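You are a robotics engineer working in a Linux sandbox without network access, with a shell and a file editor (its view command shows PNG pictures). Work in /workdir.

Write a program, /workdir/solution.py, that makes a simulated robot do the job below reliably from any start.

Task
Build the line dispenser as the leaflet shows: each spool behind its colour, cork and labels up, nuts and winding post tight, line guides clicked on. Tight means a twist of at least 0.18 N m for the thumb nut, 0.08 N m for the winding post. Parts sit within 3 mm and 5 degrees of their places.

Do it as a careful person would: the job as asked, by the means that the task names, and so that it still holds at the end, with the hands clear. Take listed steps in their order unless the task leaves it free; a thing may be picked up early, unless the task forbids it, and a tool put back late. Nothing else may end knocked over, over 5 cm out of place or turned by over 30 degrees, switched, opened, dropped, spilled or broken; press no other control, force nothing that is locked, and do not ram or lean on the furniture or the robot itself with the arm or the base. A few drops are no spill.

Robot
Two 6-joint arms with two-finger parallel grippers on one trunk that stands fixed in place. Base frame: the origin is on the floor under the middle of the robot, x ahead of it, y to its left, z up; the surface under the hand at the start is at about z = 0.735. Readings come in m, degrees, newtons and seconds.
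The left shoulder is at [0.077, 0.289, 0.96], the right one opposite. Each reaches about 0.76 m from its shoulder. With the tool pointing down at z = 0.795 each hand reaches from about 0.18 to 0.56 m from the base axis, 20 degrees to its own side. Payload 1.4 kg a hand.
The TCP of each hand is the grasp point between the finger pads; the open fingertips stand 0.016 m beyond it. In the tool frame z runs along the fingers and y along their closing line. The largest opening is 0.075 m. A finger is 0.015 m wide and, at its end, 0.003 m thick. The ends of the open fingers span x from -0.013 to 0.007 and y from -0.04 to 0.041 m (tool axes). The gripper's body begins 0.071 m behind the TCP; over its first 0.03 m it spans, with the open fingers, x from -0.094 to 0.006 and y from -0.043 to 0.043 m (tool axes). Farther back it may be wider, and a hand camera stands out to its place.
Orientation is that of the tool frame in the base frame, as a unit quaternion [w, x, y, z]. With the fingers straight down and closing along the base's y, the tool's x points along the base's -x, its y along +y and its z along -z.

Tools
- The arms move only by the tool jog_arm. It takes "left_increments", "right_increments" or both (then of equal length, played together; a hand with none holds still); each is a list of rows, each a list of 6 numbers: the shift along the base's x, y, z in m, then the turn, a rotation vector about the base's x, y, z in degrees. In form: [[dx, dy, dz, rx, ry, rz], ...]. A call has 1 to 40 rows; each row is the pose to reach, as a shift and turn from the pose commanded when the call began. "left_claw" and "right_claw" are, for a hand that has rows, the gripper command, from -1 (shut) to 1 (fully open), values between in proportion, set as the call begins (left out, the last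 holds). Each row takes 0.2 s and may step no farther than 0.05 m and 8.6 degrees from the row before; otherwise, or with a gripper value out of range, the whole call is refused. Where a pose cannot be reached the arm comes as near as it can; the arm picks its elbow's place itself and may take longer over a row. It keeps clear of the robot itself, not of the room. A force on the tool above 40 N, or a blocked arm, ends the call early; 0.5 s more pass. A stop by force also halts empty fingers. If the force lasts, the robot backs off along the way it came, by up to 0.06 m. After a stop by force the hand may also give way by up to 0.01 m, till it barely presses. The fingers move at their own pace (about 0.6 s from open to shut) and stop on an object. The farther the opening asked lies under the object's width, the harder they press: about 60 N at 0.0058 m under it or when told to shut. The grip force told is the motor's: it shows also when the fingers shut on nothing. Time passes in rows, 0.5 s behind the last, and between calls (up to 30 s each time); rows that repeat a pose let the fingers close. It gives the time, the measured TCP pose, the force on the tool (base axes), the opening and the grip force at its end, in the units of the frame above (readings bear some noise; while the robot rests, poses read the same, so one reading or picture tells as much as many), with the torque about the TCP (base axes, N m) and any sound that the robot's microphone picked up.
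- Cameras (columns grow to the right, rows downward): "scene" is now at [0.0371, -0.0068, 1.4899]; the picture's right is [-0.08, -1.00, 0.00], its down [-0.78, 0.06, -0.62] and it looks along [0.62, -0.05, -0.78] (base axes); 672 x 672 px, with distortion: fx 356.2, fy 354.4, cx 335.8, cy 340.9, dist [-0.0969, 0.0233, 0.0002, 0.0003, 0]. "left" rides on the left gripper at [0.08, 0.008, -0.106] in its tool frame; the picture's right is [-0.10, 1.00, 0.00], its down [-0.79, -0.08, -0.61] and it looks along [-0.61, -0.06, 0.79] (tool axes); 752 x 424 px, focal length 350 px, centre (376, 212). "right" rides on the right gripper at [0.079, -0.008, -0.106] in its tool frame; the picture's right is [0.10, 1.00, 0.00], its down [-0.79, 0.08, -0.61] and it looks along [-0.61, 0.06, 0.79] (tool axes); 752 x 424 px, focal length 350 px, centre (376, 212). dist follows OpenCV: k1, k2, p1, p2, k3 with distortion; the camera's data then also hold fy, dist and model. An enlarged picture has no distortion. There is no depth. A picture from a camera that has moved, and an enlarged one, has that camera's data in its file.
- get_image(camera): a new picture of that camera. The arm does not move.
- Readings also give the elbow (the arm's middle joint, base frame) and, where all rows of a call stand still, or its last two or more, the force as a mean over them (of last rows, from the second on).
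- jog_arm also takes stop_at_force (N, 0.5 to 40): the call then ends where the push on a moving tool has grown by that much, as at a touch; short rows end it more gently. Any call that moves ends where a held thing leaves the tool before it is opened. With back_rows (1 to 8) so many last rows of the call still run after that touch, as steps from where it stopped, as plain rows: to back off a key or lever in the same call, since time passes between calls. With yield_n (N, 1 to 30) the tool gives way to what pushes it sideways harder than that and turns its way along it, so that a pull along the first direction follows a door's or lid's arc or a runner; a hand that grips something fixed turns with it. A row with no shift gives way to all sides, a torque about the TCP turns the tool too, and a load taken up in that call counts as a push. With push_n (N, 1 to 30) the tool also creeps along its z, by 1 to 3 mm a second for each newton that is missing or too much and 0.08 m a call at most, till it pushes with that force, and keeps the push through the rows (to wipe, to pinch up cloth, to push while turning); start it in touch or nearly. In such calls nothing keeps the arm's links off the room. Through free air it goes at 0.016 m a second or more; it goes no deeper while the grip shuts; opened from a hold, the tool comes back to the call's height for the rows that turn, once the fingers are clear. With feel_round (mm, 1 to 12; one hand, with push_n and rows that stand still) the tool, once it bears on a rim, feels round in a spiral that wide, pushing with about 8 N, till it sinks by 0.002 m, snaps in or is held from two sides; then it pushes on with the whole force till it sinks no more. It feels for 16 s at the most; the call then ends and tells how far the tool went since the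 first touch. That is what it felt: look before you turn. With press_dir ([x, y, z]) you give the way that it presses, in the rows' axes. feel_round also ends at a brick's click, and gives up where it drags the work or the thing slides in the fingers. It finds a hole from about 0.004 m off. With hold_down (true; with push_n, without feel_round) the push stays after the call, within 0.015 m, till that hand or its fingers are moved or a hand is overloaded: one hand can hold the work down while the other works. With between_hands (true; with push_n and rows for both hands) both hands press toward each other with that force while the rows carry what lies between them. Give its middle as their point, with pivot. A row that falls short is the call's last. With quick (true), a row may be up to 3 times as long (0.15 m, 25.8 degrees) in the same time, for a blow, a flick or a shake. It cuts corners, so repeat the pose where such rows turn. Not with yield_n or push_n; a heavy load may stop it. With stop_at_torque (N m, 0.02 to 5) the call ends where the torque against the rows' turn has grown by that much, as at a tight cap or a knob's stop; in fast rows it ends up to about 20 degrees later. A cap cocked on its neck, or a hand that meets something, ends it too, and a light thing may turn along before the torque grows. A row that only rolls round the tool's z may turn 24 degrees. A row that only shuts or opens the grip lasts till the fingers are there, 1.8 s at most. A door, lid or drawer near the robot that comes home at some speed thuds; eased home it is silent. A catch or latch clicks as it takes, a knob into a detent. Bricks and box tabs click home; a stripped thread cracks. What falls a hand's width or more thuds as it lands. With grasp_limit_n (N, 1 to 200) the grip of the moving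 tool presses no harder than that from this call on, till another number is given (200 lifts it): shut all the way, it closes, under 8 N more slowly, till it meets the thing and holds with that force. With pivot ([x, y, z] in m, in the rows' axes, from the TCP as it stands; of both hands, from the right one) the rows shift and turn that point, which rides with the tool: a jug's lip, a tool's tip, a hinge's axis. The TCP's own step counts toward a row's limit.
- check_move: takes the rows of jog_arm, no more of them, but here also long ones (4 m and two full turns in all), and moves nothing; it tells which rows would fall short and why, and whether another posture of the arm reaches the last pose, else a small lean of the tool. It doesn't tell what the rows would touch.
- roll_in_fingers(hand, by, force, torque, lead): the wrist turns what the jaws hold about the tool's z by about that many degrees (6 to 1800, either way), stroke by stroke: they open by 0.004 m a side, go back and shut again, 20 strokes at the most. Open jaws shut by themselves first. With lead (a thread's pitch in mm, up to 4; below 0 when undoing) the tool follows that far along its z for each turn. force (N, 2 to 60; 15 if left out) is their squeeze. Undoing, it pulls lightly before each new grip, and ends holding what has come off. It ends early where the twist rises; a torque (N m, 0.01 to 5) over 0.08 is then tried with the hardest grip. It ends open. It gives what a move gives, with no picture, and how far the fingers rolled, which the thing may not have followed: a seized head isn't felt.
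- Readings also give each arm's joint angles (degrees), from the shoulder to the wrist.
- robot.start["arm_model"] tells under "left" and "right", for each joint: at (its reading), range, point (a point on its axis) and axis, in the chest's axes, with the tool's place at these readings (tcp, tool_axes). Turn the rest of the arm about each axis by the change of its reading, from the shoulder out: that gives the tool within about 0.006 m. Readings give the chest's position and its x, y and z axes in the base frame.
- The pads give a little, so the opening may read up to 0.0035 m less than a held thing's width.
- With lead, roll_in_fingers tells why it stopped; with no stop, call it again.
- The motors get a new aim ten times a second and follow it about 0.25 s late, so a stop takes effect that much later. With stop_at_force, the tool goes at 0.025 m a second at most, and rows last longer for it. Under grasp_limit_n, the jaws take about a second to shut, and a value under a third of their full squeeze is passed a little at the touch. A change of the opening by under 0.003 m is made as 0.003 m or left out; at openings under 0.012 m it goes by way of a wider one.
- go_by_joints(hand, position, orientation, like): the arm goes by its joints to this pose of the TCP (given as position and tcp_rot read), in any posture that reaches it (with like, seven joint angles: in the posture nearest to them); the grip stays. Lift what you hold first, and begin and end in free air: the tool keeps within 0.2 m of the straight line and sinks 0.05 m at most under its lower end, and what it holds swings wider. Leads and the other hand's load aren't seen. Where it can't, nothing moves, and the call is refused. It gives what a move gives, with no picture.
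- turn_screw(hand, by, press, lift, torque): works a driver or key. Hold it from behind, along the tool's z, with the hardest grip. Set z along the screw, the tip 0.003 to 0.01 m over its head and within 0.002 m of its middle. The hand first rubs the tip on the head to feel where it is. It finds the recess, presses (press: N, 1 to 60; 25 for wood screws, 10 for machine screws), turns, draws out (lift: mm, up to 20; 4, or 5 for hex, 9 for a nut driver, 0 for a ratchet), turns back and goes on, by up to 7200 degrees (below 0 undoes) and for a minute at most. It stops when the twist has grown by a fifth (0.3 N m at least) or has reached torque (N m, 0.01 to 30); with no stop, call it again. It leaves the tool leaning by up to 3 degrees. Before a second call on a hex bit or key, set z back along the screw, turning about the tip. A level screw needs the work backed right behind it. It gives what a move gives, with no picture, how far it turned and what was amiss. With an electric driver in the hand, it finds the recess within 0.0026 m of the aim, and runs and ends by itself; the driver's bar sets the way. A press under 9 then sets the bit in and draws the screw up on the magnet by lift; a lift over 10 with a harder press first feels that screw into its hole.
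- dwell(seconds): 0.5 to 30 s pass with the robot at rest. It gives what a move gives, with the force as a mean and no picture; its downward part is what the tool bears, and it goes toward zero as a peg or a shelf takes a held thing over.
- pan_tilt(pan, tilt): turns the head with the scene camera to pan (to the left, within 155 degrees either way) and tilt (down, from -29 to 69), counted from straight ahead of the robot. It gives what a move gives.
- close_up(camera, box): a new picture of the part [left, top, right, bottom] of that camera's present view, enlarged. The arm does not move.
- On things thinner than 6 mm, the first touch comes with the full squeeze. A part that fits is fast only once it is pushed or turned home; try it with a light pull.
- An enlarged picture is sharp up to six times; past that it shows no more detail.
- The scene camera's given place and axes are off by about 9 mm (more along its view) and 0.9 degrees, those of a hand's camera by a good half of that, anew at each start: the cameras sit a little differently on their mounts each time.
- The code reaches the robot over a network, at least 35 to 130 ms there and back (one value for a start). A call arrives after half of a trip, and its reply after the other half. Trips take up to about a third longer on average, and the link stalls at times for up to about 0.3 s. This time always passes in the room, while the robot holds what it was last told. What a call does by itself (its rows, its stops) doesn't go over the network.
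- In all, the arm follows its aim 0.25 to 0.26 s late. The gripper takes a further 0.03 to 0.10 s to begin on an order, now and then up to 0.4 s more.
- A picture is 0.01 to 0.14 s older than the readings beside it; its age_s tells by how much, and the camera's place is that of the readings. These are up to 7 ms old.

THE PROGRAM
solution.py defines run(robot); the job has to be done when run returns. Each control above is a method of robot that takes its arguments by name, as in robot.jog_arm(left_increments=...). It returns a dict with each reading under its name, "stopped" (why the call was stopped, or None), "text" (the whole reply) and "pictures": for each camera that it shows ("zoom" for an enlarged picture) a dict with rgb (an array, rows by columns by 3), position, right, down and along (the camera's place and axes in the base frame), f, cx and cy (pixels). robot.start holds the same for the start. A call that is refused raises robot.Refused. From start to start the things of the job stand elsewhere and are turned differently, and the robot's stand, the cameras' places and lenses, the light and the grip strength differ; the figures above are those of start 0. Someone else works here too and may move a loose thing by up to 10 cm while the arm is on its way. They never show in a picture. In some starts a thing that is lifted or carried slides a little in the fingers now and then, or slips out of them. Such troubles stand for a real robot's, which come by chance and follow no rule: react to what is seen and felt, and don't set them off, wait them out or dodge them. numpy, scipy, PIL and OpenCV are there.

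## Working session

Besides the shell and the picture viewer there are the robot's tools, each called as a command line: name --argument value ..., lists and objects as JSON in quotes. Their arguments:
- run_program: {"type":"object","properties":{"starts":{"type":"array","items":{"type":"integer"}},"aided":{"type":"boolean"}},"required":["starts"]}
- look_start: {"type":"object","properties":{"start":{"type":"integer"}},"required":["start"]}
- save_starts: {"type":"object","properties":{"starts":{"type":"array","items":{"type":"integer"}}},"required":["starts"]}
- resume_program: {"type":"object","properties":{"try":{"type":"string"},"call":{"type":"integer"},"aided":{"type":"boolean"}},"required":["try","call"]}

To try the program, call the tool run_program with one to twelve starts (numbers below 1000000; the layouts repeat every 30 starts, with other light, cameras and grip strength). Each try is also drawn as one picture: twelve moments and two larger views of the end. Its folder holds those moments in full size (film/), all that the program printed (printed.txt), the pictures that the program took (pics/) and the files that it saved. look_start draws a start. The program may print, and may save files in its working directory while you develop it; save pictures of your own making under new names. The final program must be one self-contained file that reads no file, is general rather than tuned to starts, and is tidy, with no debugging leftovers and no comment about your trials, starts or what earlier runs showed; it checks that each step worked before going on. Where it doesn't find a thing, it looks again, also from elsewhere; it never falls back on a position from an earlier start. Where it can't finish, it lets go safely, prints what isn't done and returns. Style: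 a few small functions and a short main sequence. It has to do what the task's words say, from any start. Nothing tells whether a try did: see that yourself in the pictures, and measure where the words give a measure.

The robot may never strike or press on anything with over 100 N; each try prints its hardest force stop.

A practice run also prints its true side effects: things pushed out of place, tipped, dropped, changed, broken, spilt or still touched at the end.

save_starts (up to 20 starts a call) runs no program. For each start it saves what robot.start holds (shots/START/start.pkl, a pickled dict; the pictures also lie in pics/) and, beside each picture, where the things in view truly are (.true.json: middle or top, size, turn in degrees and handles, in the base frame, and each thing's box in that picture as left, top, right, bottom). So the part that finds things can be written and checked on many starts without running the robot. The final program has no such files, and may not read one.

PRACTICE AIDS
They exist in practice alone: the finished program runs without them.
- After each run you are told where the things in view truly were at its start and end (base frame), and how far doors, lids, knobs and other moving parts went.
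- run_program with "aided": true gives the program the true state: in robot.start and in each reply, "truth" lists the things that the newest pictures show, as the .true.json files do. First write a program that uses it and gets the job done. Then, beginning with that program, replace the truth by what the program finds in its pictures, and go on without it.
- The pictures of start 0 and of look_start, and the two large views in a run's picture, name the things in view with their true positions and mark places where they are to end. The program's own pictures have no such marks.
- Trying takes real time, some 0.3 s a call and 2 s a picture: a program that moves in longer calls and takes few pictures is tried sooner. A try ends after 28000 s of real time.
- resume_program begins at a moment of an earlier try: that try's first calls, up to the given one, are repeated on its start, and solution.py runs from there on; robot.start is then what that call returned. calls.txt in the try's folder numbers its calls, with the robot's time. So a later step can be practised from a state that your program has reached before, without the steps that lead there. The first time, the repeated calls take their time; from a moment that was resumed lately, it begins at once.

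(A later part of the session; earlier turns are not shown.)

View /workdir/pics/a.png

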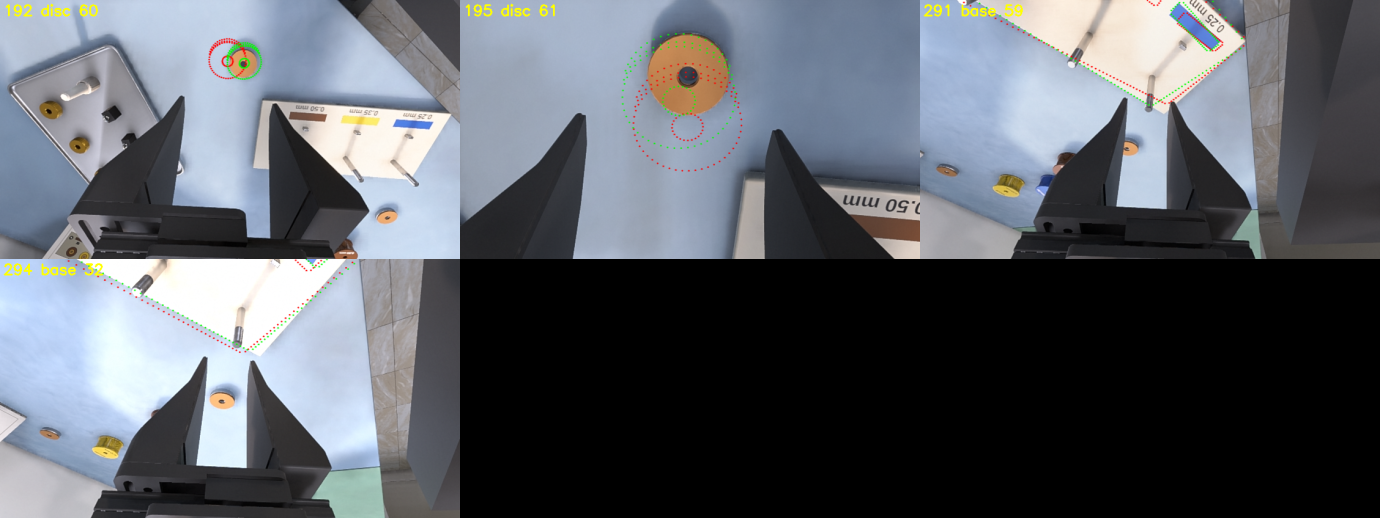

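```bash
cd /workdir/src; wc -l *.py; cat m0_head.py m1_kin.py m2_arm.py
```

```text
   65 dbg.py
   94 m0_head.py
   40 m1_kin.py
  183 m2_arm.py
  236 m3_vision.py
  111 m4_survey.py
  264 m5_plan.py
  339 m6_skills.py
   75 m7_main.py
   14 mk.py
   25 x1.py
   32 x2.py
 1478 total
"""Builds the line dispenser with two soft arms.

The head camera surveys the table before every step. The base is first drawn to where
the hands can stand upright over its pins, and parts that lie too far are fetched nearer.
Each part is then guided onto its pin by the hand's own camera, in the leaflet's order.
Lengths are in m, angles in degrees; a pose is a 4 x 4 matrix in the base frame.
"""
from collections import namedtuple
from contextlib import suppress
from functools import cached_property, lru_cache

import cv2
import numpy as np
from numpy.linalg import inv, norm
from scipy.ndimage import maximum_filter1d
from scipy.optimize import least_squares
from scipy.spatial.transform import Rotation

UP = np.array([0., 0., 1.])
TABLE, BASE_TOP = .735, .747                # heights of the table and of the top of the base
CRUISE = .85                                # height of the empty hand's TCP on its ways
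TRUNK = .17                                 # x in front of which the hands have to stay

# The base in its own frame: origin in the middle of its top, labels toward -y.
BASE_HALF = np.array([.14, .065])
SLOTS = dict(blue=-.092, yellow=-.012, brown=.068)
LABEL_HALF, LABEL_Y = .028, (-.0497, -.03685)
SPINDLE_Y, PEG_Y, STUD = .028, -.0241, (.1204, -.036)

# width, height: size. hold: how far over its foot the fingertips end. squeeze: grip in N.
# Heights over the base: of the top of its pin, of its foot when put on (rest) and when home (seat).
Kind = namedtuple('Kind', 'width height hold squeeze pin rest seat', defaults=(0, 0, 0))
KINDS = dict(disc=Kind(.038, .010, .0025, 25, .056, 0, 0),
             spool=Kind(.053, .028, .010, 40, .056, .010, .010),
             nut=Kind(.028, .016, .005, 30, .056, .045, .038),
             guide=Kind(.018, .033, .010, 60, .0095, 0, 0),
             post=Kind(.020, .062, .034, 40, .011, .004, 0),
             spindle=Kind(.008, .056, .014, 60))
TIGHT = dict(nut=.22, post=.12)                     # twists in N m at which turning stops
Part = namedtuple('Part', 'kind colour pose')       # the pose is that of its foot


class Miss(Exception):
    """A step did not work out; the table has to be looked at again."""


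# ---------------------------------------------------------------- geometry

def rot(v):
    return cv2.Rodrigues(np.radians(np.asarray(v, float)))[0]


def rvec(R):
    return Rotation.from_matrix(R).as_rotvec(degrees=True)


def unit(v):
    return v / norm(v, axis=-1, keepdims=True)


def wrap(angle, full=360):
    return (angle + full / 2) % full - full / 2


def heading(v):
    return np.degrees(np.arctan2(v[..., 1], v[..., 0]))


def pose(p, R=np.eye(3)):
    T = np.eye(4)
    T[:3, :3], T[:3, 3] = R, p
    return T


def upright(p, yaw=0):
    return pose(p, rot(UP * yaw))


def raised(T, height):
    return pose(UP * height) @ T


def apply(T, points):
    return np.asarray(points) @ T[:3, :3].T + T[:3, 3]


def facing(yaw, tilt=0):
    """Tool axes with the fingers down, their tips tilted toward the direction yaw."""
    return rot(UP * yaw) @ rot([0, 180 - tilt, 0])


def grid(xs, ys, zs=(0,)):
    return np.stack(np.meshgrid(xs, ys, zs, indexing='ij'), -1).reshape(-1, 3)


# ---------------------------------------------------------------- the arm

SHOULDERS = np.array([[.06, .3, .96], [.06, -.3, .96]])       # left, right
# Each joint: its axis, and its place in the frame of the joint before it.
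JOINT_AXES = np.eye(3)[[2, 1, 1, 1, 0, 2]]
JOINT_PLACES = np.array([[0, 0, 0], [.02, 0, 0], [0, 0, .264], [-.06, 0, .245], [0, 0, .074], [0, 0, 0]])
TCP = np.array([.044, 0, .1663])
LOWEST = np.array([-110, -80, 33, -84, -80, -112])
HIGHEST = np.array([110, 112, 168, 78, 80, 112])
STIFFNESS = np.radians([80, 80, 80, 10, 10, 10])        # N m per degree
FRICTION = np.array([.33, 1.35, .8, .6, .68, .55])      # degrees by which a joint trails its aim
RUN_UP = np.array([1.5, 4.5, 3.5, 2.8, 2.2, 2.2])       # degrees that take up this slack for certain


def forward(shoulder, q):
    """Pose of the TCP and its Jacobian at the joint angles q."""
    p, R, places, axes = shoulder, np.eye(3), [], []
    for axis, place, angle in zip(JOINT_AXES, JOINT_PLACES, q):
        p, R = p + R @ place, R @ rot(axis * angle)
        places.append(p)
        axes.append(R @ axis)
    p = p + R @ TCP
    return pose(p, R), np.vstack([np.cross(axes, p - places).T, np.transpose(axes)])


def inverse(shoulder, T):
    """Joint angles for a pose of the TCP; the elbow is nearly straight where it is too far."""
    wrist = apply(T, -TCP) - shoulder
    turn = heading(wrist)
    R = rot(-UP * turn) @ T[:3, :3]
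    pitch = np.arctan2(R[0, 2], R[2, 2]) % (2 * np.pi)
    x, z = np.array([norm(wrist[:2]) - JOINT_PLACES[1, 0], wrist[2]]) \
        - JOINT_PLACES[4, 2] * np.array([np.sin(pitch), np.cos(pitch)])
    upper, fore = norm(JOINT_PLACES[2:4], axis=1)
    bend = np.arccos(np.clip((x * x + z * z - upper ** 2 - fore ** 2) / (2 * upper * fore), -1, .985))
    lift = np.arctan2(x, z) - np.arctan2(fore * np.sin(bend), upper + fore * np.cos(bend))
    bend -= np.arctan2(JOINT_PLACES[3, 0], JOINT_PLACES[3, 2])
    return np.r_[turn, np.degrees([lift, bend, pitch - lift - bend, -np.arcsin(R[1, 2]),
                                   np.arctan2(R[1, 0], R[1, 1])])]


class Arm:
    """One arm, with what its camera has shown about the errors of its readings.

    reading: the TCP as the motors tell it. aim: as commanded. hand: as it is believed to be.
    load: the part that it carries, with the pose that this had on the table. held: its pose in the tool frame.
    """

    def __init__(self, robot, side, shoulder):
        self.robot, self.side, self.shoulder = robot, side, shoulder
        self.lean, self.sag, self.camera_error = np.zeros(3), 0., np.eye(4)
        self.lag, self.astray, self.load, self.held = FRICTION.copy(), False, None, None
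        self.read(robot.start)
        self.aim = self.reading
        self.camera = View(robot.start['pictures'][side], inv(self.reading))      # in the tool frame

    def read(self, reply):
        self.reply = reply
        w, x, y, z = reply[self.side + '_tcp_rot']
        self.reading = pose(reply[self.side + '_position'], Rotation.from_quat([x, y, z, w]).as_matrix())
        self.q = inverse(self.shoulder, self.reading)
        self.width, self.text = reply[self.side + '_width'], reply['text']

    def azimuth(self, T):
        return heading(T[:3, 3] - self.shoulder)

    def radius(self, T):
        return norm(T[:2, 3] - self.shoulder[:2])

    def corrected(self, T, sign=1):
        """The true pose for a reading; with sign -1, the reading for a true pose."""
        pivot = T @ pose([-TCP[0], 0, 0])
        R = rot(sign * rot(UP * self.azimuth(pivot)) @ self.lean) @ T[:3, :3]
        return pose(pivot[:3, 3] + sign * self.sag * UP + TCP[0] * R[:, 0], R)

    @property
    def hand(self):
        return self.corrected(self.reading)

    def level(self, T, height, lean=False):
        """Learns from a thing seen at T that truly stands level at this height; returns its pose."""
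        held = inv(self.hand) @ T
        if lean:
            self.lean = self.lean + rot(-UP * self.azimuth(self.hand)) @ np.degrees(np.cross(T[:3, 2], UP))
        self.sag += height - (self.hand @ held)[2, 3]
        T = self.hand @ held
        return upright(T[:3, 3], heading(T[:3, 0]))

    def joints(self, T):
        return inverse(self.shoulder, self.corrected(T, -1))

    def slack(self, T):
        """How far the joint that is nearest to the end of its range stays from it, with the hand at T."""
        q = self.joints(T)
        return min(np.min(q - LOWEST), np.min(HIGHEST - q))

    def nearest(self, T):
        """The pose T, with the fingers tilted outward as far as it takes to reach it."""
        for tilt in range(0, 45, 3):
            tilted = pose(T[:3, 3], rot(rot(UP * self.azimuth(T)) @ [0, -tilt, 0]) @ T[:3, :3])
            if self.slack(tilted) > 0:
                return tilted
        return T

    def look(self, closely_at=None):
        """A view through the hand's camera, or an enlarged one round a point in the tool frame."""
        if closely_at is None:
            picture = self.robot.get_image(camera=self.side)['pictures'][self.side]
        else:
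            middle = np.clip(self.camera.pixels(closely_at), 100, np.array(self.camera.rgb.shape[1::-1]) - 100)
            box = np.int32(np.r_[middle - 100, middle + 100]).tolist()
            picture = self.robot.close_up(camera=self.side, box=box)['pictures']['zoom']
        return View(picture, self.hand @ self.camera_error @ inv(self.reading))

    def play(self, poses, opening=None, **options):
        """Runs through these aims. Returns whether that ended early at a twist or by feel, as was asked."""
        if opening is not None:
            options[self.side + '_claw'] = float(np.clip(opening / .0375 - 1, -1, 1))
        for first in range(0, len(poses), 40):
            rows = poses[first:first + 40]
            options[self.side + '_increments'] = [
                np.r_[T[:3, 3] - self.aim[:3, 3], rvec(T[:3, :3] @ self.aim[:3, :3].T)].tolist() for T in rows]
            self.read(self.robot.jog_arm(**options))
            self.aim = rows[-1]
            if self.reply['stopped'] or 'out of reach' in self.text:
                self.aim, self.astray = self.reading, True
                if 'torque grew' in self.text or 'feel_round' in options:
                    return True
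                raise Miss(self.reply['stopped'] or 'a pose is out of reach')
        return False

    def aim_anew(self):
        """After a stop the commanded pose is known only roughly; this sets it to the present one."""
        present = [list(self.reply[self.side + key]) for key in ('_position', '_tcp_rot', '_joint angles')]
        self.aim, self.astray = self.reading, False
        self.read(self.robot.go_by_joints(hand=self.side, **dict(zip(('position', 'orientation', 'like'), present))))

    def route(self, start, q, step=.035):
        """Aims that lead from the pose start to the joint angles q, evenly in height."""
        q0, end = inverse(self.shoulder, start), forward(self.shoulder, q)[0]
        slip = start[:3, 3] - forward(self.shoulder, q0)[0][:3, 3]

        def at(t):
            T = pose(slip * (1 - t)) @ forward(self.shoulder, q0 + (q - q0) * t)[0]
            return raised(T, start[2, 3] * (1 - t) + end[2, 3] * t - T[2, 3])

        probes = [at(t) for t in np.linspace(0, 1, 7)]
        moves = [inv(a) @ b for a, b in zip(probes, probes[1:])]
        rows = int(6 * max(max(norm(T[:3, 3]) / step, norm(rvec(T[:3, :3])) / 7.5) for T in moves)) + 1
        return [at(t) for t in np.arange(1, rows + 1) / rows]

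    def go(self, *goals, opening=None):
        poses = [self.aim]
        for T in goals:
            poses += self.route(poses[-1], np.clip(self.joints(self.nearest(T)), LOWEST - 3, HIGHEST + 2))
        self.play(poses[1:] + poses[-1:], opening)

    def travel(self, T, height=CRUISE, opening=None):
        """Goes up, and then over to the place above T."""
        self.go(*(raised(P, max(0, height - P[2, 3])) for P in (self.hand, T)), opening=opening)

    def shift(self, d, step=.008):
        rows = int(norm(d) / step) + 1
        self.play([pose(d * min(1, k / rows)) @ self.aim for k in range(1, rows + 2)])

    def downward(self, T):
        """Joint angles at T, and the way that each joint turns as the hand comes down there."""
        q = self.joints(T)
        way = np.where(q >= self.joints(raised(T, .01)), 1, -1)
        way[[0, 4, 5]] = 1
        return q, way

    def settle(self, T):
        """Comes to T exactly: every joint arrives from a known side and is aimed past it by its lag."""
        q, way = self.downward(T)
        aim = q + way * self.lag
        run_up = [forward(self.shoulder, aim - way * RUN_UP * t)[0] for t in (1, .72, .5, .34, .22, .12, .05, 0, 0)]
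        self.play(self.route(self.aim, aim - way * RUN_UP, .025) + run_up)
        self.lag += (np.clip(way * (aim - self.q), -FRICTION, 3 * FRICTION) - self.lag) / 2

    def creep(self, T):
        """Goes the short way to T, with every joint that has to turn aimed past its place by its lag."""
        q = self.joints(T)
        poses = self.route(self.aim, q + np.tanh((q - self.q) / .2) * self.lag, .008)
        self.play(poses + poses[-1:])

    def glide(self, d, push=np.zeros(3), step=.01):
        """Moves straight by d from where the hand truly is, allowing for friction and for a push."""
        aims = []
        for t in np.linspace(0, 1, int(norm(d) / step) + 2):
            q = inverse(self.shoulder, pose(d * t) @ self.reading)
            J = forward(self.shoulder, q)[1]
            rates = np.linalg.solve(J, np.r_[unit(d), 0, 0, 0])
            aims.append(q + np.tanh(2 * rates) * FRICTION + push @ J[:3] / STIFFNESS)
        self.play(self.route(self.aim, aims[0], .015) + [forward(self.shoulder, q)[0] for q in aims[1:]])

    def roll(self, angle, pace, sink=0, **options):
        """Turns the hand about the line of its fingers, clockwise as seen from above."""
        rows = int(abs(angle) / pace) + 1
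        return self.play([raised(self.aim, -sink * min(1, 3 * t)) @ upright(0, angle * t)
                          for t in np.arange(1, rows + 1) / rows], **options)

    def shut(self, force):
        self.play([self.aim], 0, grasp_limit_n=force)

    def feel_in(self, force):
        """Presses down, feeling round for the hole. Returns whether something snapped home."""
        self.play([self.aim], push_n=force, feel_round=4, press_dir=[0, 0, -1])
        return 'snap' in str(self.reply.get('heard'))

    def let_go(self, spare, rise):
        """Takes all strain off what is held, opens by so much and rises."""
        self.load = None
        self.play(self.route(self.aim, self.q, .015))
        self.play([self.aim], self.width + spare)
        start = self.hand
        straight = next((h for h in (.035, .02) if self.slack(raised(start, h)) > -2), .01)
        self.glide(UP * min(rise, straight), step=.015)
        if rise > straight + .005:
            self.go(raised(start, rise))
        if self.astray:
            self.aim_anew()
```

```bash
cd /workdir/src; cat m3_vision.py m4_survey.py
```

```text
# ---------------------------------------------------------------- pictures

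def opponent(rgb):
    """Lightness, red over green and green over blue, all as logarithms."""
    log = np.log(rgb + 10)
    return np.stack([log.mean(-1), log[..., 0] - log[..., 1], log[..., 1] - log[..., 2]], -1)


def sample(image, pixels):
    flat = pixels.reshape(-1, pixels.shape[-2], 2).astype(np.float32)
    found = cv2.remap(image, flat, None, cv2.INTER_LINEAR, borderValue=(np.nan,) * 3)
    return found.reshape(pixels.shape[:-1] + image.shape[2:])


class View:
    """A picture without distortion, with the pose of its camera."""

    def __init__(self, picture, correction=np.eye(4)):
        axes = Rotation.from_matrix(np.transpose([picture[k] for k in ('right', 'down', 'along')]))
        self.pose = correction @ pose(picture['position'], axes.as_matrix())
        self.eye = self.pose[:3, 3]
        self.f, self.centre = picture['f'], np.array([picture['cx'], picture['cy']]) - .5
        self.rgb = picture['rgb'].astype(np.float32)

    def pixels(self, points):
        seen = (points - self.eye) @ self.pose[:3, :3]
        return seen[..., :2] / np.maximum(seen[..., 2:], 1e-3) * self.f + self.centre

    def slope(self, points, directions):
        """The way that these directions run in the picture."""
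        return unit(self.pixels(points + 1e-4 * directions) - self.pixels(points) + 1e-9)

    @cached_property
    def tint(self):
        """Colours relative to the blue of the table."""
        tint = opponent(cv2.GaussianBlur(self.rgb, (0, 0), 1))
        table = tint[::4, ::4].reshape(-1, 3)
        table = table[(table[:, 0] > 4.2) & np.all(abs(table[:, 1:] + .16) < .13, 1)]
        return tint - np.float32(np.median(table, 0) if len(table) > 50 else [5.1, -.12, -.13])

    @cached_property
    def grain(self):
        """Direction of the edges as a doubled angle, nearly of unit length where they are clear."""
        log = np.log(cv2.GaussianBlur(self.rgb, (0, 0), 1) + 25)
        x, y = cv2.Sobel(log, -1, 1, 0) / 8, cv2.Sobel(log, -1, 0, 1) / 8
        grain = np.dstack([(x * x - y * y).mean(-1), (2 * x * y).mean(-1)])
        grain /= (x * x + y * y).mean(-1, keepdims=True) + .012 ** 2
        return cv2.GaussianBlur(grain, (0, 0), max(1, self.f / 700))

    def classes(self, points):
        """For each class of colour, which of the points show it."""
        light, red, yellow = np.moveaxis(sample(self.tint, self.pixels(points)), -1, 0)
        warm = red + yellow
        return dict(table=(warm < .13) & (warm > -.25) & (yellow < .12) & (light > -.9),
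                    pale=(warm > .17) & (red < .26) & (yellow < .35) & (light > -.6),
                    blue=warm < -.3, yellow=(yellow > .62) & (red > .1),
                    brown=(red > .29) & (yellow < .62), black=light < -.8)


# ---------------------------------------------------------------- what things look like

# Points on edges, the way the edges run and their outward side; then the step in colour
# across them, how far it may be off, and whether they lie in shade, so that only the hue tells.
Edges = namedtuple('Edges', 'points along out step spread shaded', defaults=(0, 1e3, False))

# Rims in mm: radius, height, and the cosine up to which they show, from the side of the eye.
RIMS = dict(disc=[(18.55, 10, -1), (18.96, 7.4, .35), (18.96, .35, .35), (5.33, 10, -1)],
            spool=[(26.6, 28, -1), (26.6, 0, .35), (26.6, 1.9, .75), (5.3, 28, -1)],
            nut=[(13.95, 15.4, -1), (13.45, 16, .75), (13.95, 5.4, .35), (5.15, 16, -1)],
            post=[(4.01, 61.9, -1), (5.52, 59.84, -.2), (8.95, 23.75, .3), (10.09, 0, .35)])
FLANKS = dict(post=[((6.25, 40), (5.52, 59.8)), ((10.09, 4), (10.09, 22))])    # from, to: radius, height
GUIDE_BODY, GUIDE_BEVEL, BASE_BEVEL = np.array([.01794, .014, .0223]), .00113, .0023
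LABEL_STEPS = dict(blue=((-.5, -.35, -.5), (.2, .15, .18)), yellow=((-.3, .1, .8), (.2, .06, .3)),
                   brown=((-.75, .25, .18), (.25, .11, .14)))


def round_outline(kind, eye):
    points, along, toward = [], [], np.arctan2(eye[1], eye[0])
    for radius, height, least in RIMS[kind]:
        a = np.linspace(-np.pi, np.pi, 48 if radius > 8 else 24, endpoint=False)
        a = a[np.cos(a) >= least] + toward
        out = np.c_[np.cos(a), np.sin(a), 0 * a]
        points.append(out * radius + height * UP)
        along.append(np.cross(UP, out))
    for foot, top in FLANKS.get(kind, ()):
        for a in toward + np.array([-1, 1]) * np.arccos(min(1, foot[0] / 1e3 / norm(eye[:2]))):
            points.append(np.linspace(foot, top, 14) @ [[np.cos(a), np.sin(a), 0], UP])
            along.append(np.tile(UP, (14, 1)))
    return np.vstack(points) / 1e3, np.vstack(along)


def guide_outline(eye):
    """The edges of the guide's body between a face that shows and one that does not."""
    middle, half = GUIDE_BODY * UP / 2, GUIDE_BODY / 2 - GUIDE_BEVEL
    points, along = [], []
    for corner in grid((-1, 0, 1), (-1, 0, 1), (-1, 0, 1)):
        if abs(corner).sum() == 2 and np.sum(corner * (eye - middle) > half) == 1:
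            way = 1 - abs(corner)
            out = unit(np.cross(way, eye - middle - corner * half))
            points.append(middle + np.linspace(corner - way, corner + way, 16) * half
                          + GUIDE_BEVEL * out * np.sign(out @ corner))
            along.append(np.tile(way, (16, 1)))
    return np.vstack(points), np.vstack(along)


def rectangle(low, high, spacing):
    """Points along the sides of a level rectangle, and their outward directions."""
    corners = np.array([low, [high[0], low[1]], high, [low[0], high[1]], low]) @ np.eye(2, 3)
    points, out = [], []
    for a, b in zip(corners, corners[1:]):
        points.append(np.linspace(a, b, int(norm(b - a) / spacing) + 2)[1:-1])
        out.append(np.tile(np.cross(unit(b - a), UP), (len(points[-1]), 1)))
    return np.vstack(points), np.vstack(out)


def base_edges(eye):
    """The far sides of the base's top, the lower border of its near sides, and the borders of its labels."""
    points, out = rectangle(-BASE_HALF, BASE_HALF, .005)
    slant, along = np.sum((eye - points) * out, 1) / eye[2], np.cross(UP, out)
    far, near = slant < -.15, (slant > .05) & (np.arange(len(points)) % 2 == 0)
    bevel = (points - BASE_BEVEL * (out + UP))[far]
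    across = unit(np.cross(along[far], eye - bevel))
    edges = [Edges(bevel + BASE_BEVEL * across, along[far], across, (.25, .13, .16), (.4, .06, .08)),
             Edges(points[near] - .007 * UP, along[near], out[near], (0, .13, .16), (.4, .06, .08), True)]
    for colour, x in SLOTS.items():
        points, out = rectangle((x - LABEL_HALF, LABEL_Y[0]), (x + LABEL_HALF, LABEL_Y[1]), .0025)
        edges.append(Edges(points, np.cross(UP, out), out, *LABEL_STEPS[colour]))
    return edges


def edges_of(view, kind, T):
    """The edges that a thing at the pose T shows in this view, in its own frame."""
    eye = apply(inv(T), view.eye)
    if kind == 'base':
        return base_edges(eye)
    points, along = guide_outline(eye) if kind == 'guide' else round_outline(kind, eye)
    return [Edges(points, along, unit(np.cross(along, eye - points)))]


# ---------------------------------------------------------------- finding and measuring

def match_base(view, T, span, turns):
    """Rough pose of the base within span of T, from the colours in the plane of its top."""
    cell = .002 if span < .1 else .003
    xs, shifts = np.arange(-.16, .16, cell), np.arange(-.16 - span, .16 + span, cell)
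    seen = view.classes(apply(T, grid(shifts, shifts)).reshape(len(shifts), -1, 3))
    best = -np.inf, T
    for turn in turns:
        x, y = (grid(xs, xs) @ rot(UP * turn)).T[:2].reshape(2, len(xs), -1)
        rim = np.maximum(abs(x) - BASE_HALF[0], abs(y) - BASE_HALF[1])
        labels = {colour: 4 * ((abs(x - at) < LABEL_HALF) & (y > LABEL_Y[0]) & (y < LABEL_Y[1]))
                  for colour, at in SLOTS.items()}
        weights = dict(labels, table=np.where(rim < 0, -1, .5 * (rim < .02)),
                       pale=np.where(rim < 0, .3, -1. * (rim < .02)) - sum(labels.values()) / 4)
        scores = sum(cv2.matchTemplate(np.float32(seen[k]), np.float32(w), cv2.TM_CCORR)
                     for k, w in weights.items())
        _, score, _, (j, i) = cv2.minMaxLoc(scores * cell ** 2)
        if score > best[0]:
            best = score, T @ upright([i * cell - span, j * cell - span, 0], turn)
    return best


def match_part(view, kind, T, span, turns=(0,), cell=.001):
    """Rough pose of a part within span of T, and how well its outline shows there (up to 1)."""
    steps = np.arange(-span, span + 1e-6, cell)
    shifts = grid(steps, steps) @ T[:3, :3].T
    best = -np.inf, T
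    for turn in turns if kind == 'guide' else (0,):
        turned = T @ upright(0, turn)
        edges = edges_of(view, kind, turned)[0]
        points = apply(turned, edges.points)
        x, y = view.slope(points, edges.along @ turned[:3, :3].T).T
        grain = np.nan_to_num(sample(view.grain, view.pixels(shifts[:, None] + points)))
        scores = np.einsum('spk,pk->s', grain, np.c_[y * y - x * x, -2 * x * y]) / len(points)
        if scores.max() > best[0]:
            best = scores.max(), pose(shifts[scores.argmax()]) @ turned
    return best


def trace(view, T, edges, reach):
    """Seeks each edge point across its edge: those found, their pixels and the edge's normals."""
    points = apply(T, edges.points)
    along = view.slope(points, edges.along @ T[:3, :3].T)
    normal = along @ [[0, -1], [1, 0]]
    normal *= np.sign(np.sum(normal * view.slope(points, edges.out @ T[:3, :3].T), 1, keepdims=True))
    line = view.pixels(points)[:, None] + normal[:, None] * np.arange(-reach - 5, reach + 6)[:, None]
    profile = sum(sample(view.rgb, line + k * along[:, None]) for k in (-1, 0, 1)) / 3
    if edges.shaded:
        profile = 150 * (profile + 10) / (profile + 10).mean(-1, keepdims=True)
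    at = [profile[:, k:k + 2 * reach + 1] for k in range(11)]
    inner, outer = sum(at[1:4]) / 3, sum(at[7:10]) / 3
    miss = np.sum(((opponent(inner) - opponent(outer) - edges.step) / edges.spread) ** 2, -1)
    contrast = norm(inner - outer, axis=-1) + 1e-3
    before, here, after = (np.sum((at[k - 1] - at[k + 1]) * (inner - outer), -1) / contrast for k in (4, 5, 6))
    crest = (miss < 7) & (here >= before) & (here >= after) & (here > contrast / 4)
    offsets = np.arange(-reach, reach + 1)
    score = np.where(crest, np.sqrt(abs(here)) * np.exp(-miss / 8 - (offsets / (reach + 1)) ** 2 / 2), 0)
    i = np.flatnonzero(score.max(1) > 0)
    k = score[i].argmax(1)
    finer = (before - after)[i, k] / 2 / np.minimum((before - 2 * here + after)[i, k], -1e-6)
    return edges.points[i], line[i, k + 5] + normal[i] * finer[:, None], normal[i]


def fit(view, kind, guess, doubt, reaches):
    """Exact pose of a thing near the guess, and how many edge points bear it out.

    doubt: how far the guess may be off along, and (in radians) about, its own axes.
    """
    T, doubt = guess, np.asarray(doubt)
    for reach in reaches:
        found = [trace(view, T, edges, reach) for edges in edges_of(view, kind, T) if len(edges.points)]
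        points, pixels, normals = map(np.concatenate, zip(*found))
        if len(points) < 10:
            return guess, 0
        for scale in np.geomspace(max(reach / 2, .8), max(reach / 8, .6), 5):
            seen = inv(view.pose) @ T
            X = apply(seen, points)
            miss = np.sum((view.pixels(apply(T, points)) - pixels) * normals, 1)
            pull = np.c_[normals, -np.sum(normals * X[:, :2], 1) / X[:, 2]] * view.f / X[:, 2:] @ seen[:3, :3]
            J = np.c_[pull, np.cross(points, pull)]
            weights = 1 / (scale + miss ** 2 / scale) ** 2
            moved = inv(guess) @ T
            step = -np.linalg.solve(J.T * weights @ J + np.diag(doubt ** -2), J.T @ (weights * miss)
                                    + np.r_[moved[:3, 3], np.radians(rvec(moved[:3, :3]))] / doubt ** 2)
            T = T @ pose(step[:3], rot(np.degrees(step[3:])))
    return T, np.sum(abs(miss) < 1.5)


def tint_of(view, kind, T):
    """The middling colour of a part's top, or of its side where that tells more."""
    width, height = KINDS[kind][:2]
    radius, heights = dict(spool=(.45, (.3, .6, 1)), guide=(.3, (.3, .6)), post=(.1, (.2, .6))).get(kind, (.36, (1,)))
    a = np.radians(heading(apply(inv(T), view.eye)) + np.linspace(-1, 1, 12) * (60 if heights[0] < 1 else 165))
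    points = [np.c_[np.cos(a), np.sin(a), 0 * a] * radius * width + UP * height * h for h in heights]
    return np.median(np.nan_to_num(sample(view.tint, view.pixels(apply(T, np.vstack(points))))), 0)

# ---------------------------------------------------------------- the survey

# For each sort of part: its class of colour, its tint, and how far the tint may be off.
LOOKS = {('disc', ''): ('brown', (-.25, .42, .5), (.35, .1, .14)),
         ('spool', 'blue'): ('blue', (-.75, -.3, -.46), (.5, .2, .2)),
         ('spool', 'yellow'): ('yellow', (-.5, .28, 1.1), (.5, .12, .35)),
         ('spool', 'brown'): ('brown', (-.95, .42, .3), (.45, .14, .15)),
         ('nut', ''): ('yellow', (-.5, .37, .95), (.55, .12, .25)),
         ('guide', ''): ('black', (-1.25, .13, .09), (.4, .12, .12)),
         ('post', ''): ('pale', (0, .15, .16), (.35, .07, .08))}
CELL = .004
FIELD = grid(np.arange(.1, 1, CELL), np.arange(-.9, .9, CELL), [TABLE]).reshape(225, -1, 3)


def panorama(robot, correction):
    """One view of the whole table, joined from two enlarged pictures."""
    left, right = (robot.close_up(camera='scene', box=box)['pictures']['zoom']
                   for box in ([40, 150, 360, 470], [312, 150, 632, 470]))
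    scale, (height, width) = left['f'] / right['f'], left['rgb'].shape[:2]
    shift = [left[k] - scale * right[k] for k in ('cx', 'cy')]
    rgb = cv2.warpAffine(right['rgb'], np.c_[scale * np.eye(2), shift], (int(shift[0] + scale * width), height),
                         borderMode=cv2.BORDER_REPLICATE)
    rgb[:, :width] = left['rgb']
    return View(dict(left, rgb=rgb), correction)


def without_specks(mask, size):
    disc = cv2.getStructuringElement(cv2.MORPH_ELLIPSE, (int(size / CELL) | 1,) * 2)
    return cv2.morphologyEx(np.uint8(mask), cv2.MORPH_OPEN, disc) > 0


def table_top(view):
    """The cells of FIELD that lie on the table, and those of them that show it bare."""
    bare = view.classes(FIELD)['table']
    broad = without_specks(bare, .03)
    columns = np.flatnonzero(broad[FIELD[:, 0, 0] > .45].mean(0) > .2)
    if len(columns) < 50:
        raise Miss('the table is not to be seen')
    rows = np.flatnonzero(broad[:, columns].mean(1) > .4)
    top = np.zeros_like(bare)
    top[rows[0]:rows[-1], columns[0]:columns[-1]] = True
    return top, top & bare


def off_base(base, points):
    """How far the points lie beside the base; below zero over it."""
    return np.max(abs(apply(inv(base), points)[..., :2]) - BASE_HALF, -1)


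def likeness(view, kind, colour, T, score):
    """The score of an outline, less what its colour speaks against it."""
    _, tint, spread = LOOKS[kind, colour]
    return score - .08 * np.sum(((tint_of(view, kind, T) - tint) / spread) ** 2)


def sightings(view, base, top, sorts):
    """Everything on the table or the base that looks like a standing part, the likeliest first."""
    found, steps = [], np.arange(-.02, .021, .004)
    within_reach = np.min(norm((FIELD[:, :, None] - SHOULDERS)[..., :2], axis=-1), -1) < .765
    for tile in FIELD[::10, ::10][(top & within_reach)[::10, ::10]]:
        tile = np.r_[tile[:2], BASE_TOP if off_base(base, tile) < 0 else TABLE]
        for kind, colour in sorts:
            around = grid(steps, steps, [KINDS[kind].height * .6]) + tile
            if view.classes(around)[LOOKS[kind, colour][0]].sum() >= 4:
                T = match_part(view, kind, pose(tile), .02, range(0, 180, 30), .002)[1]
                score, T = match_part(view, kind, T, .003, range(-20, 21, 5))
                score = likeness(view, kind, colour, T, score) - .15 * (off_base(base, T[:3, 3]) < .01)
                found.append((score, Part(kind, colour, T)))
    return sorted(found, key=lambda entry: -entry[0])


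class Scene:
    """Where the base and the loose parts are, and how much room there is on the table.

    whim: by how much chance may sway the choice of a hold, so that a failed move isn't merely repeated.
    """

    def __init__(self, view, wanted, mounted, whim=0):
        top, bare = table_top(view)
        score, self.base = match_base(view, pose([.48, 0, BASE_TOP]), .36, range(0, 360, 4))
        if score < .01:
            raise Miss('the base is not to be seen')
        self.mounted, self.whim, self.parts, wanted = mounted, whim, [], list(wanted)
        taken = self.fixtures()
        for score, part in sightings(view, self.base, top, set(wanted)):
            if score > .4 and part[:2] in wanted and not any(covers(view, other, part) for other in taken):
                wanted.remove(part[:2])
                self.parts.append(part)
                taken.append(part)
        self.right_edge = FIELD[top][:, 1].min()
        fixed = without_specks(top & ~bare & (off_base(self.base, FIELD) > .015), .085)
        self.clearing = cv2.distanceTransform(np.uint8(top & ~fixed), cv2.DIST_L2, 5) * CELL

    def fixtures(self):
        """The spindles and what has been mounted so far."""
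        spindles = [Part('spindle', colour, pose([x, SPINDLE_Y, 0])) for colour, x in SLOTS.items()]
        return [part._replace(pose=self.base @ part.pose) for part in spindles + self.mounted]

    def room(self, points):
        """Distance from the table's edge and from large things that have to stay."""
        cells = np.int32((points - FIELD[0, 0])[..., :2] / CELL + .5)
        i, j = np.moveaxis(np.clip(cells, 0, np.array(FIELD.shape[:2]) - 1), -1, 0)
        return self.clearing[i, j]


def covers(view, part, other):
    """Whether the two are seen in the same place."""
    ways = [unit(apply(p.pose, UP * KINDS[p.kind].height / 2) - view.eye) for p in (part, other)]
    apart = norm(np.cross(*ways)) * norm(part.pose[:3, 3] - view.eye)
    return apart < .33 * (KINDS[part.kind].width + KINDS[other.kind].width)
```

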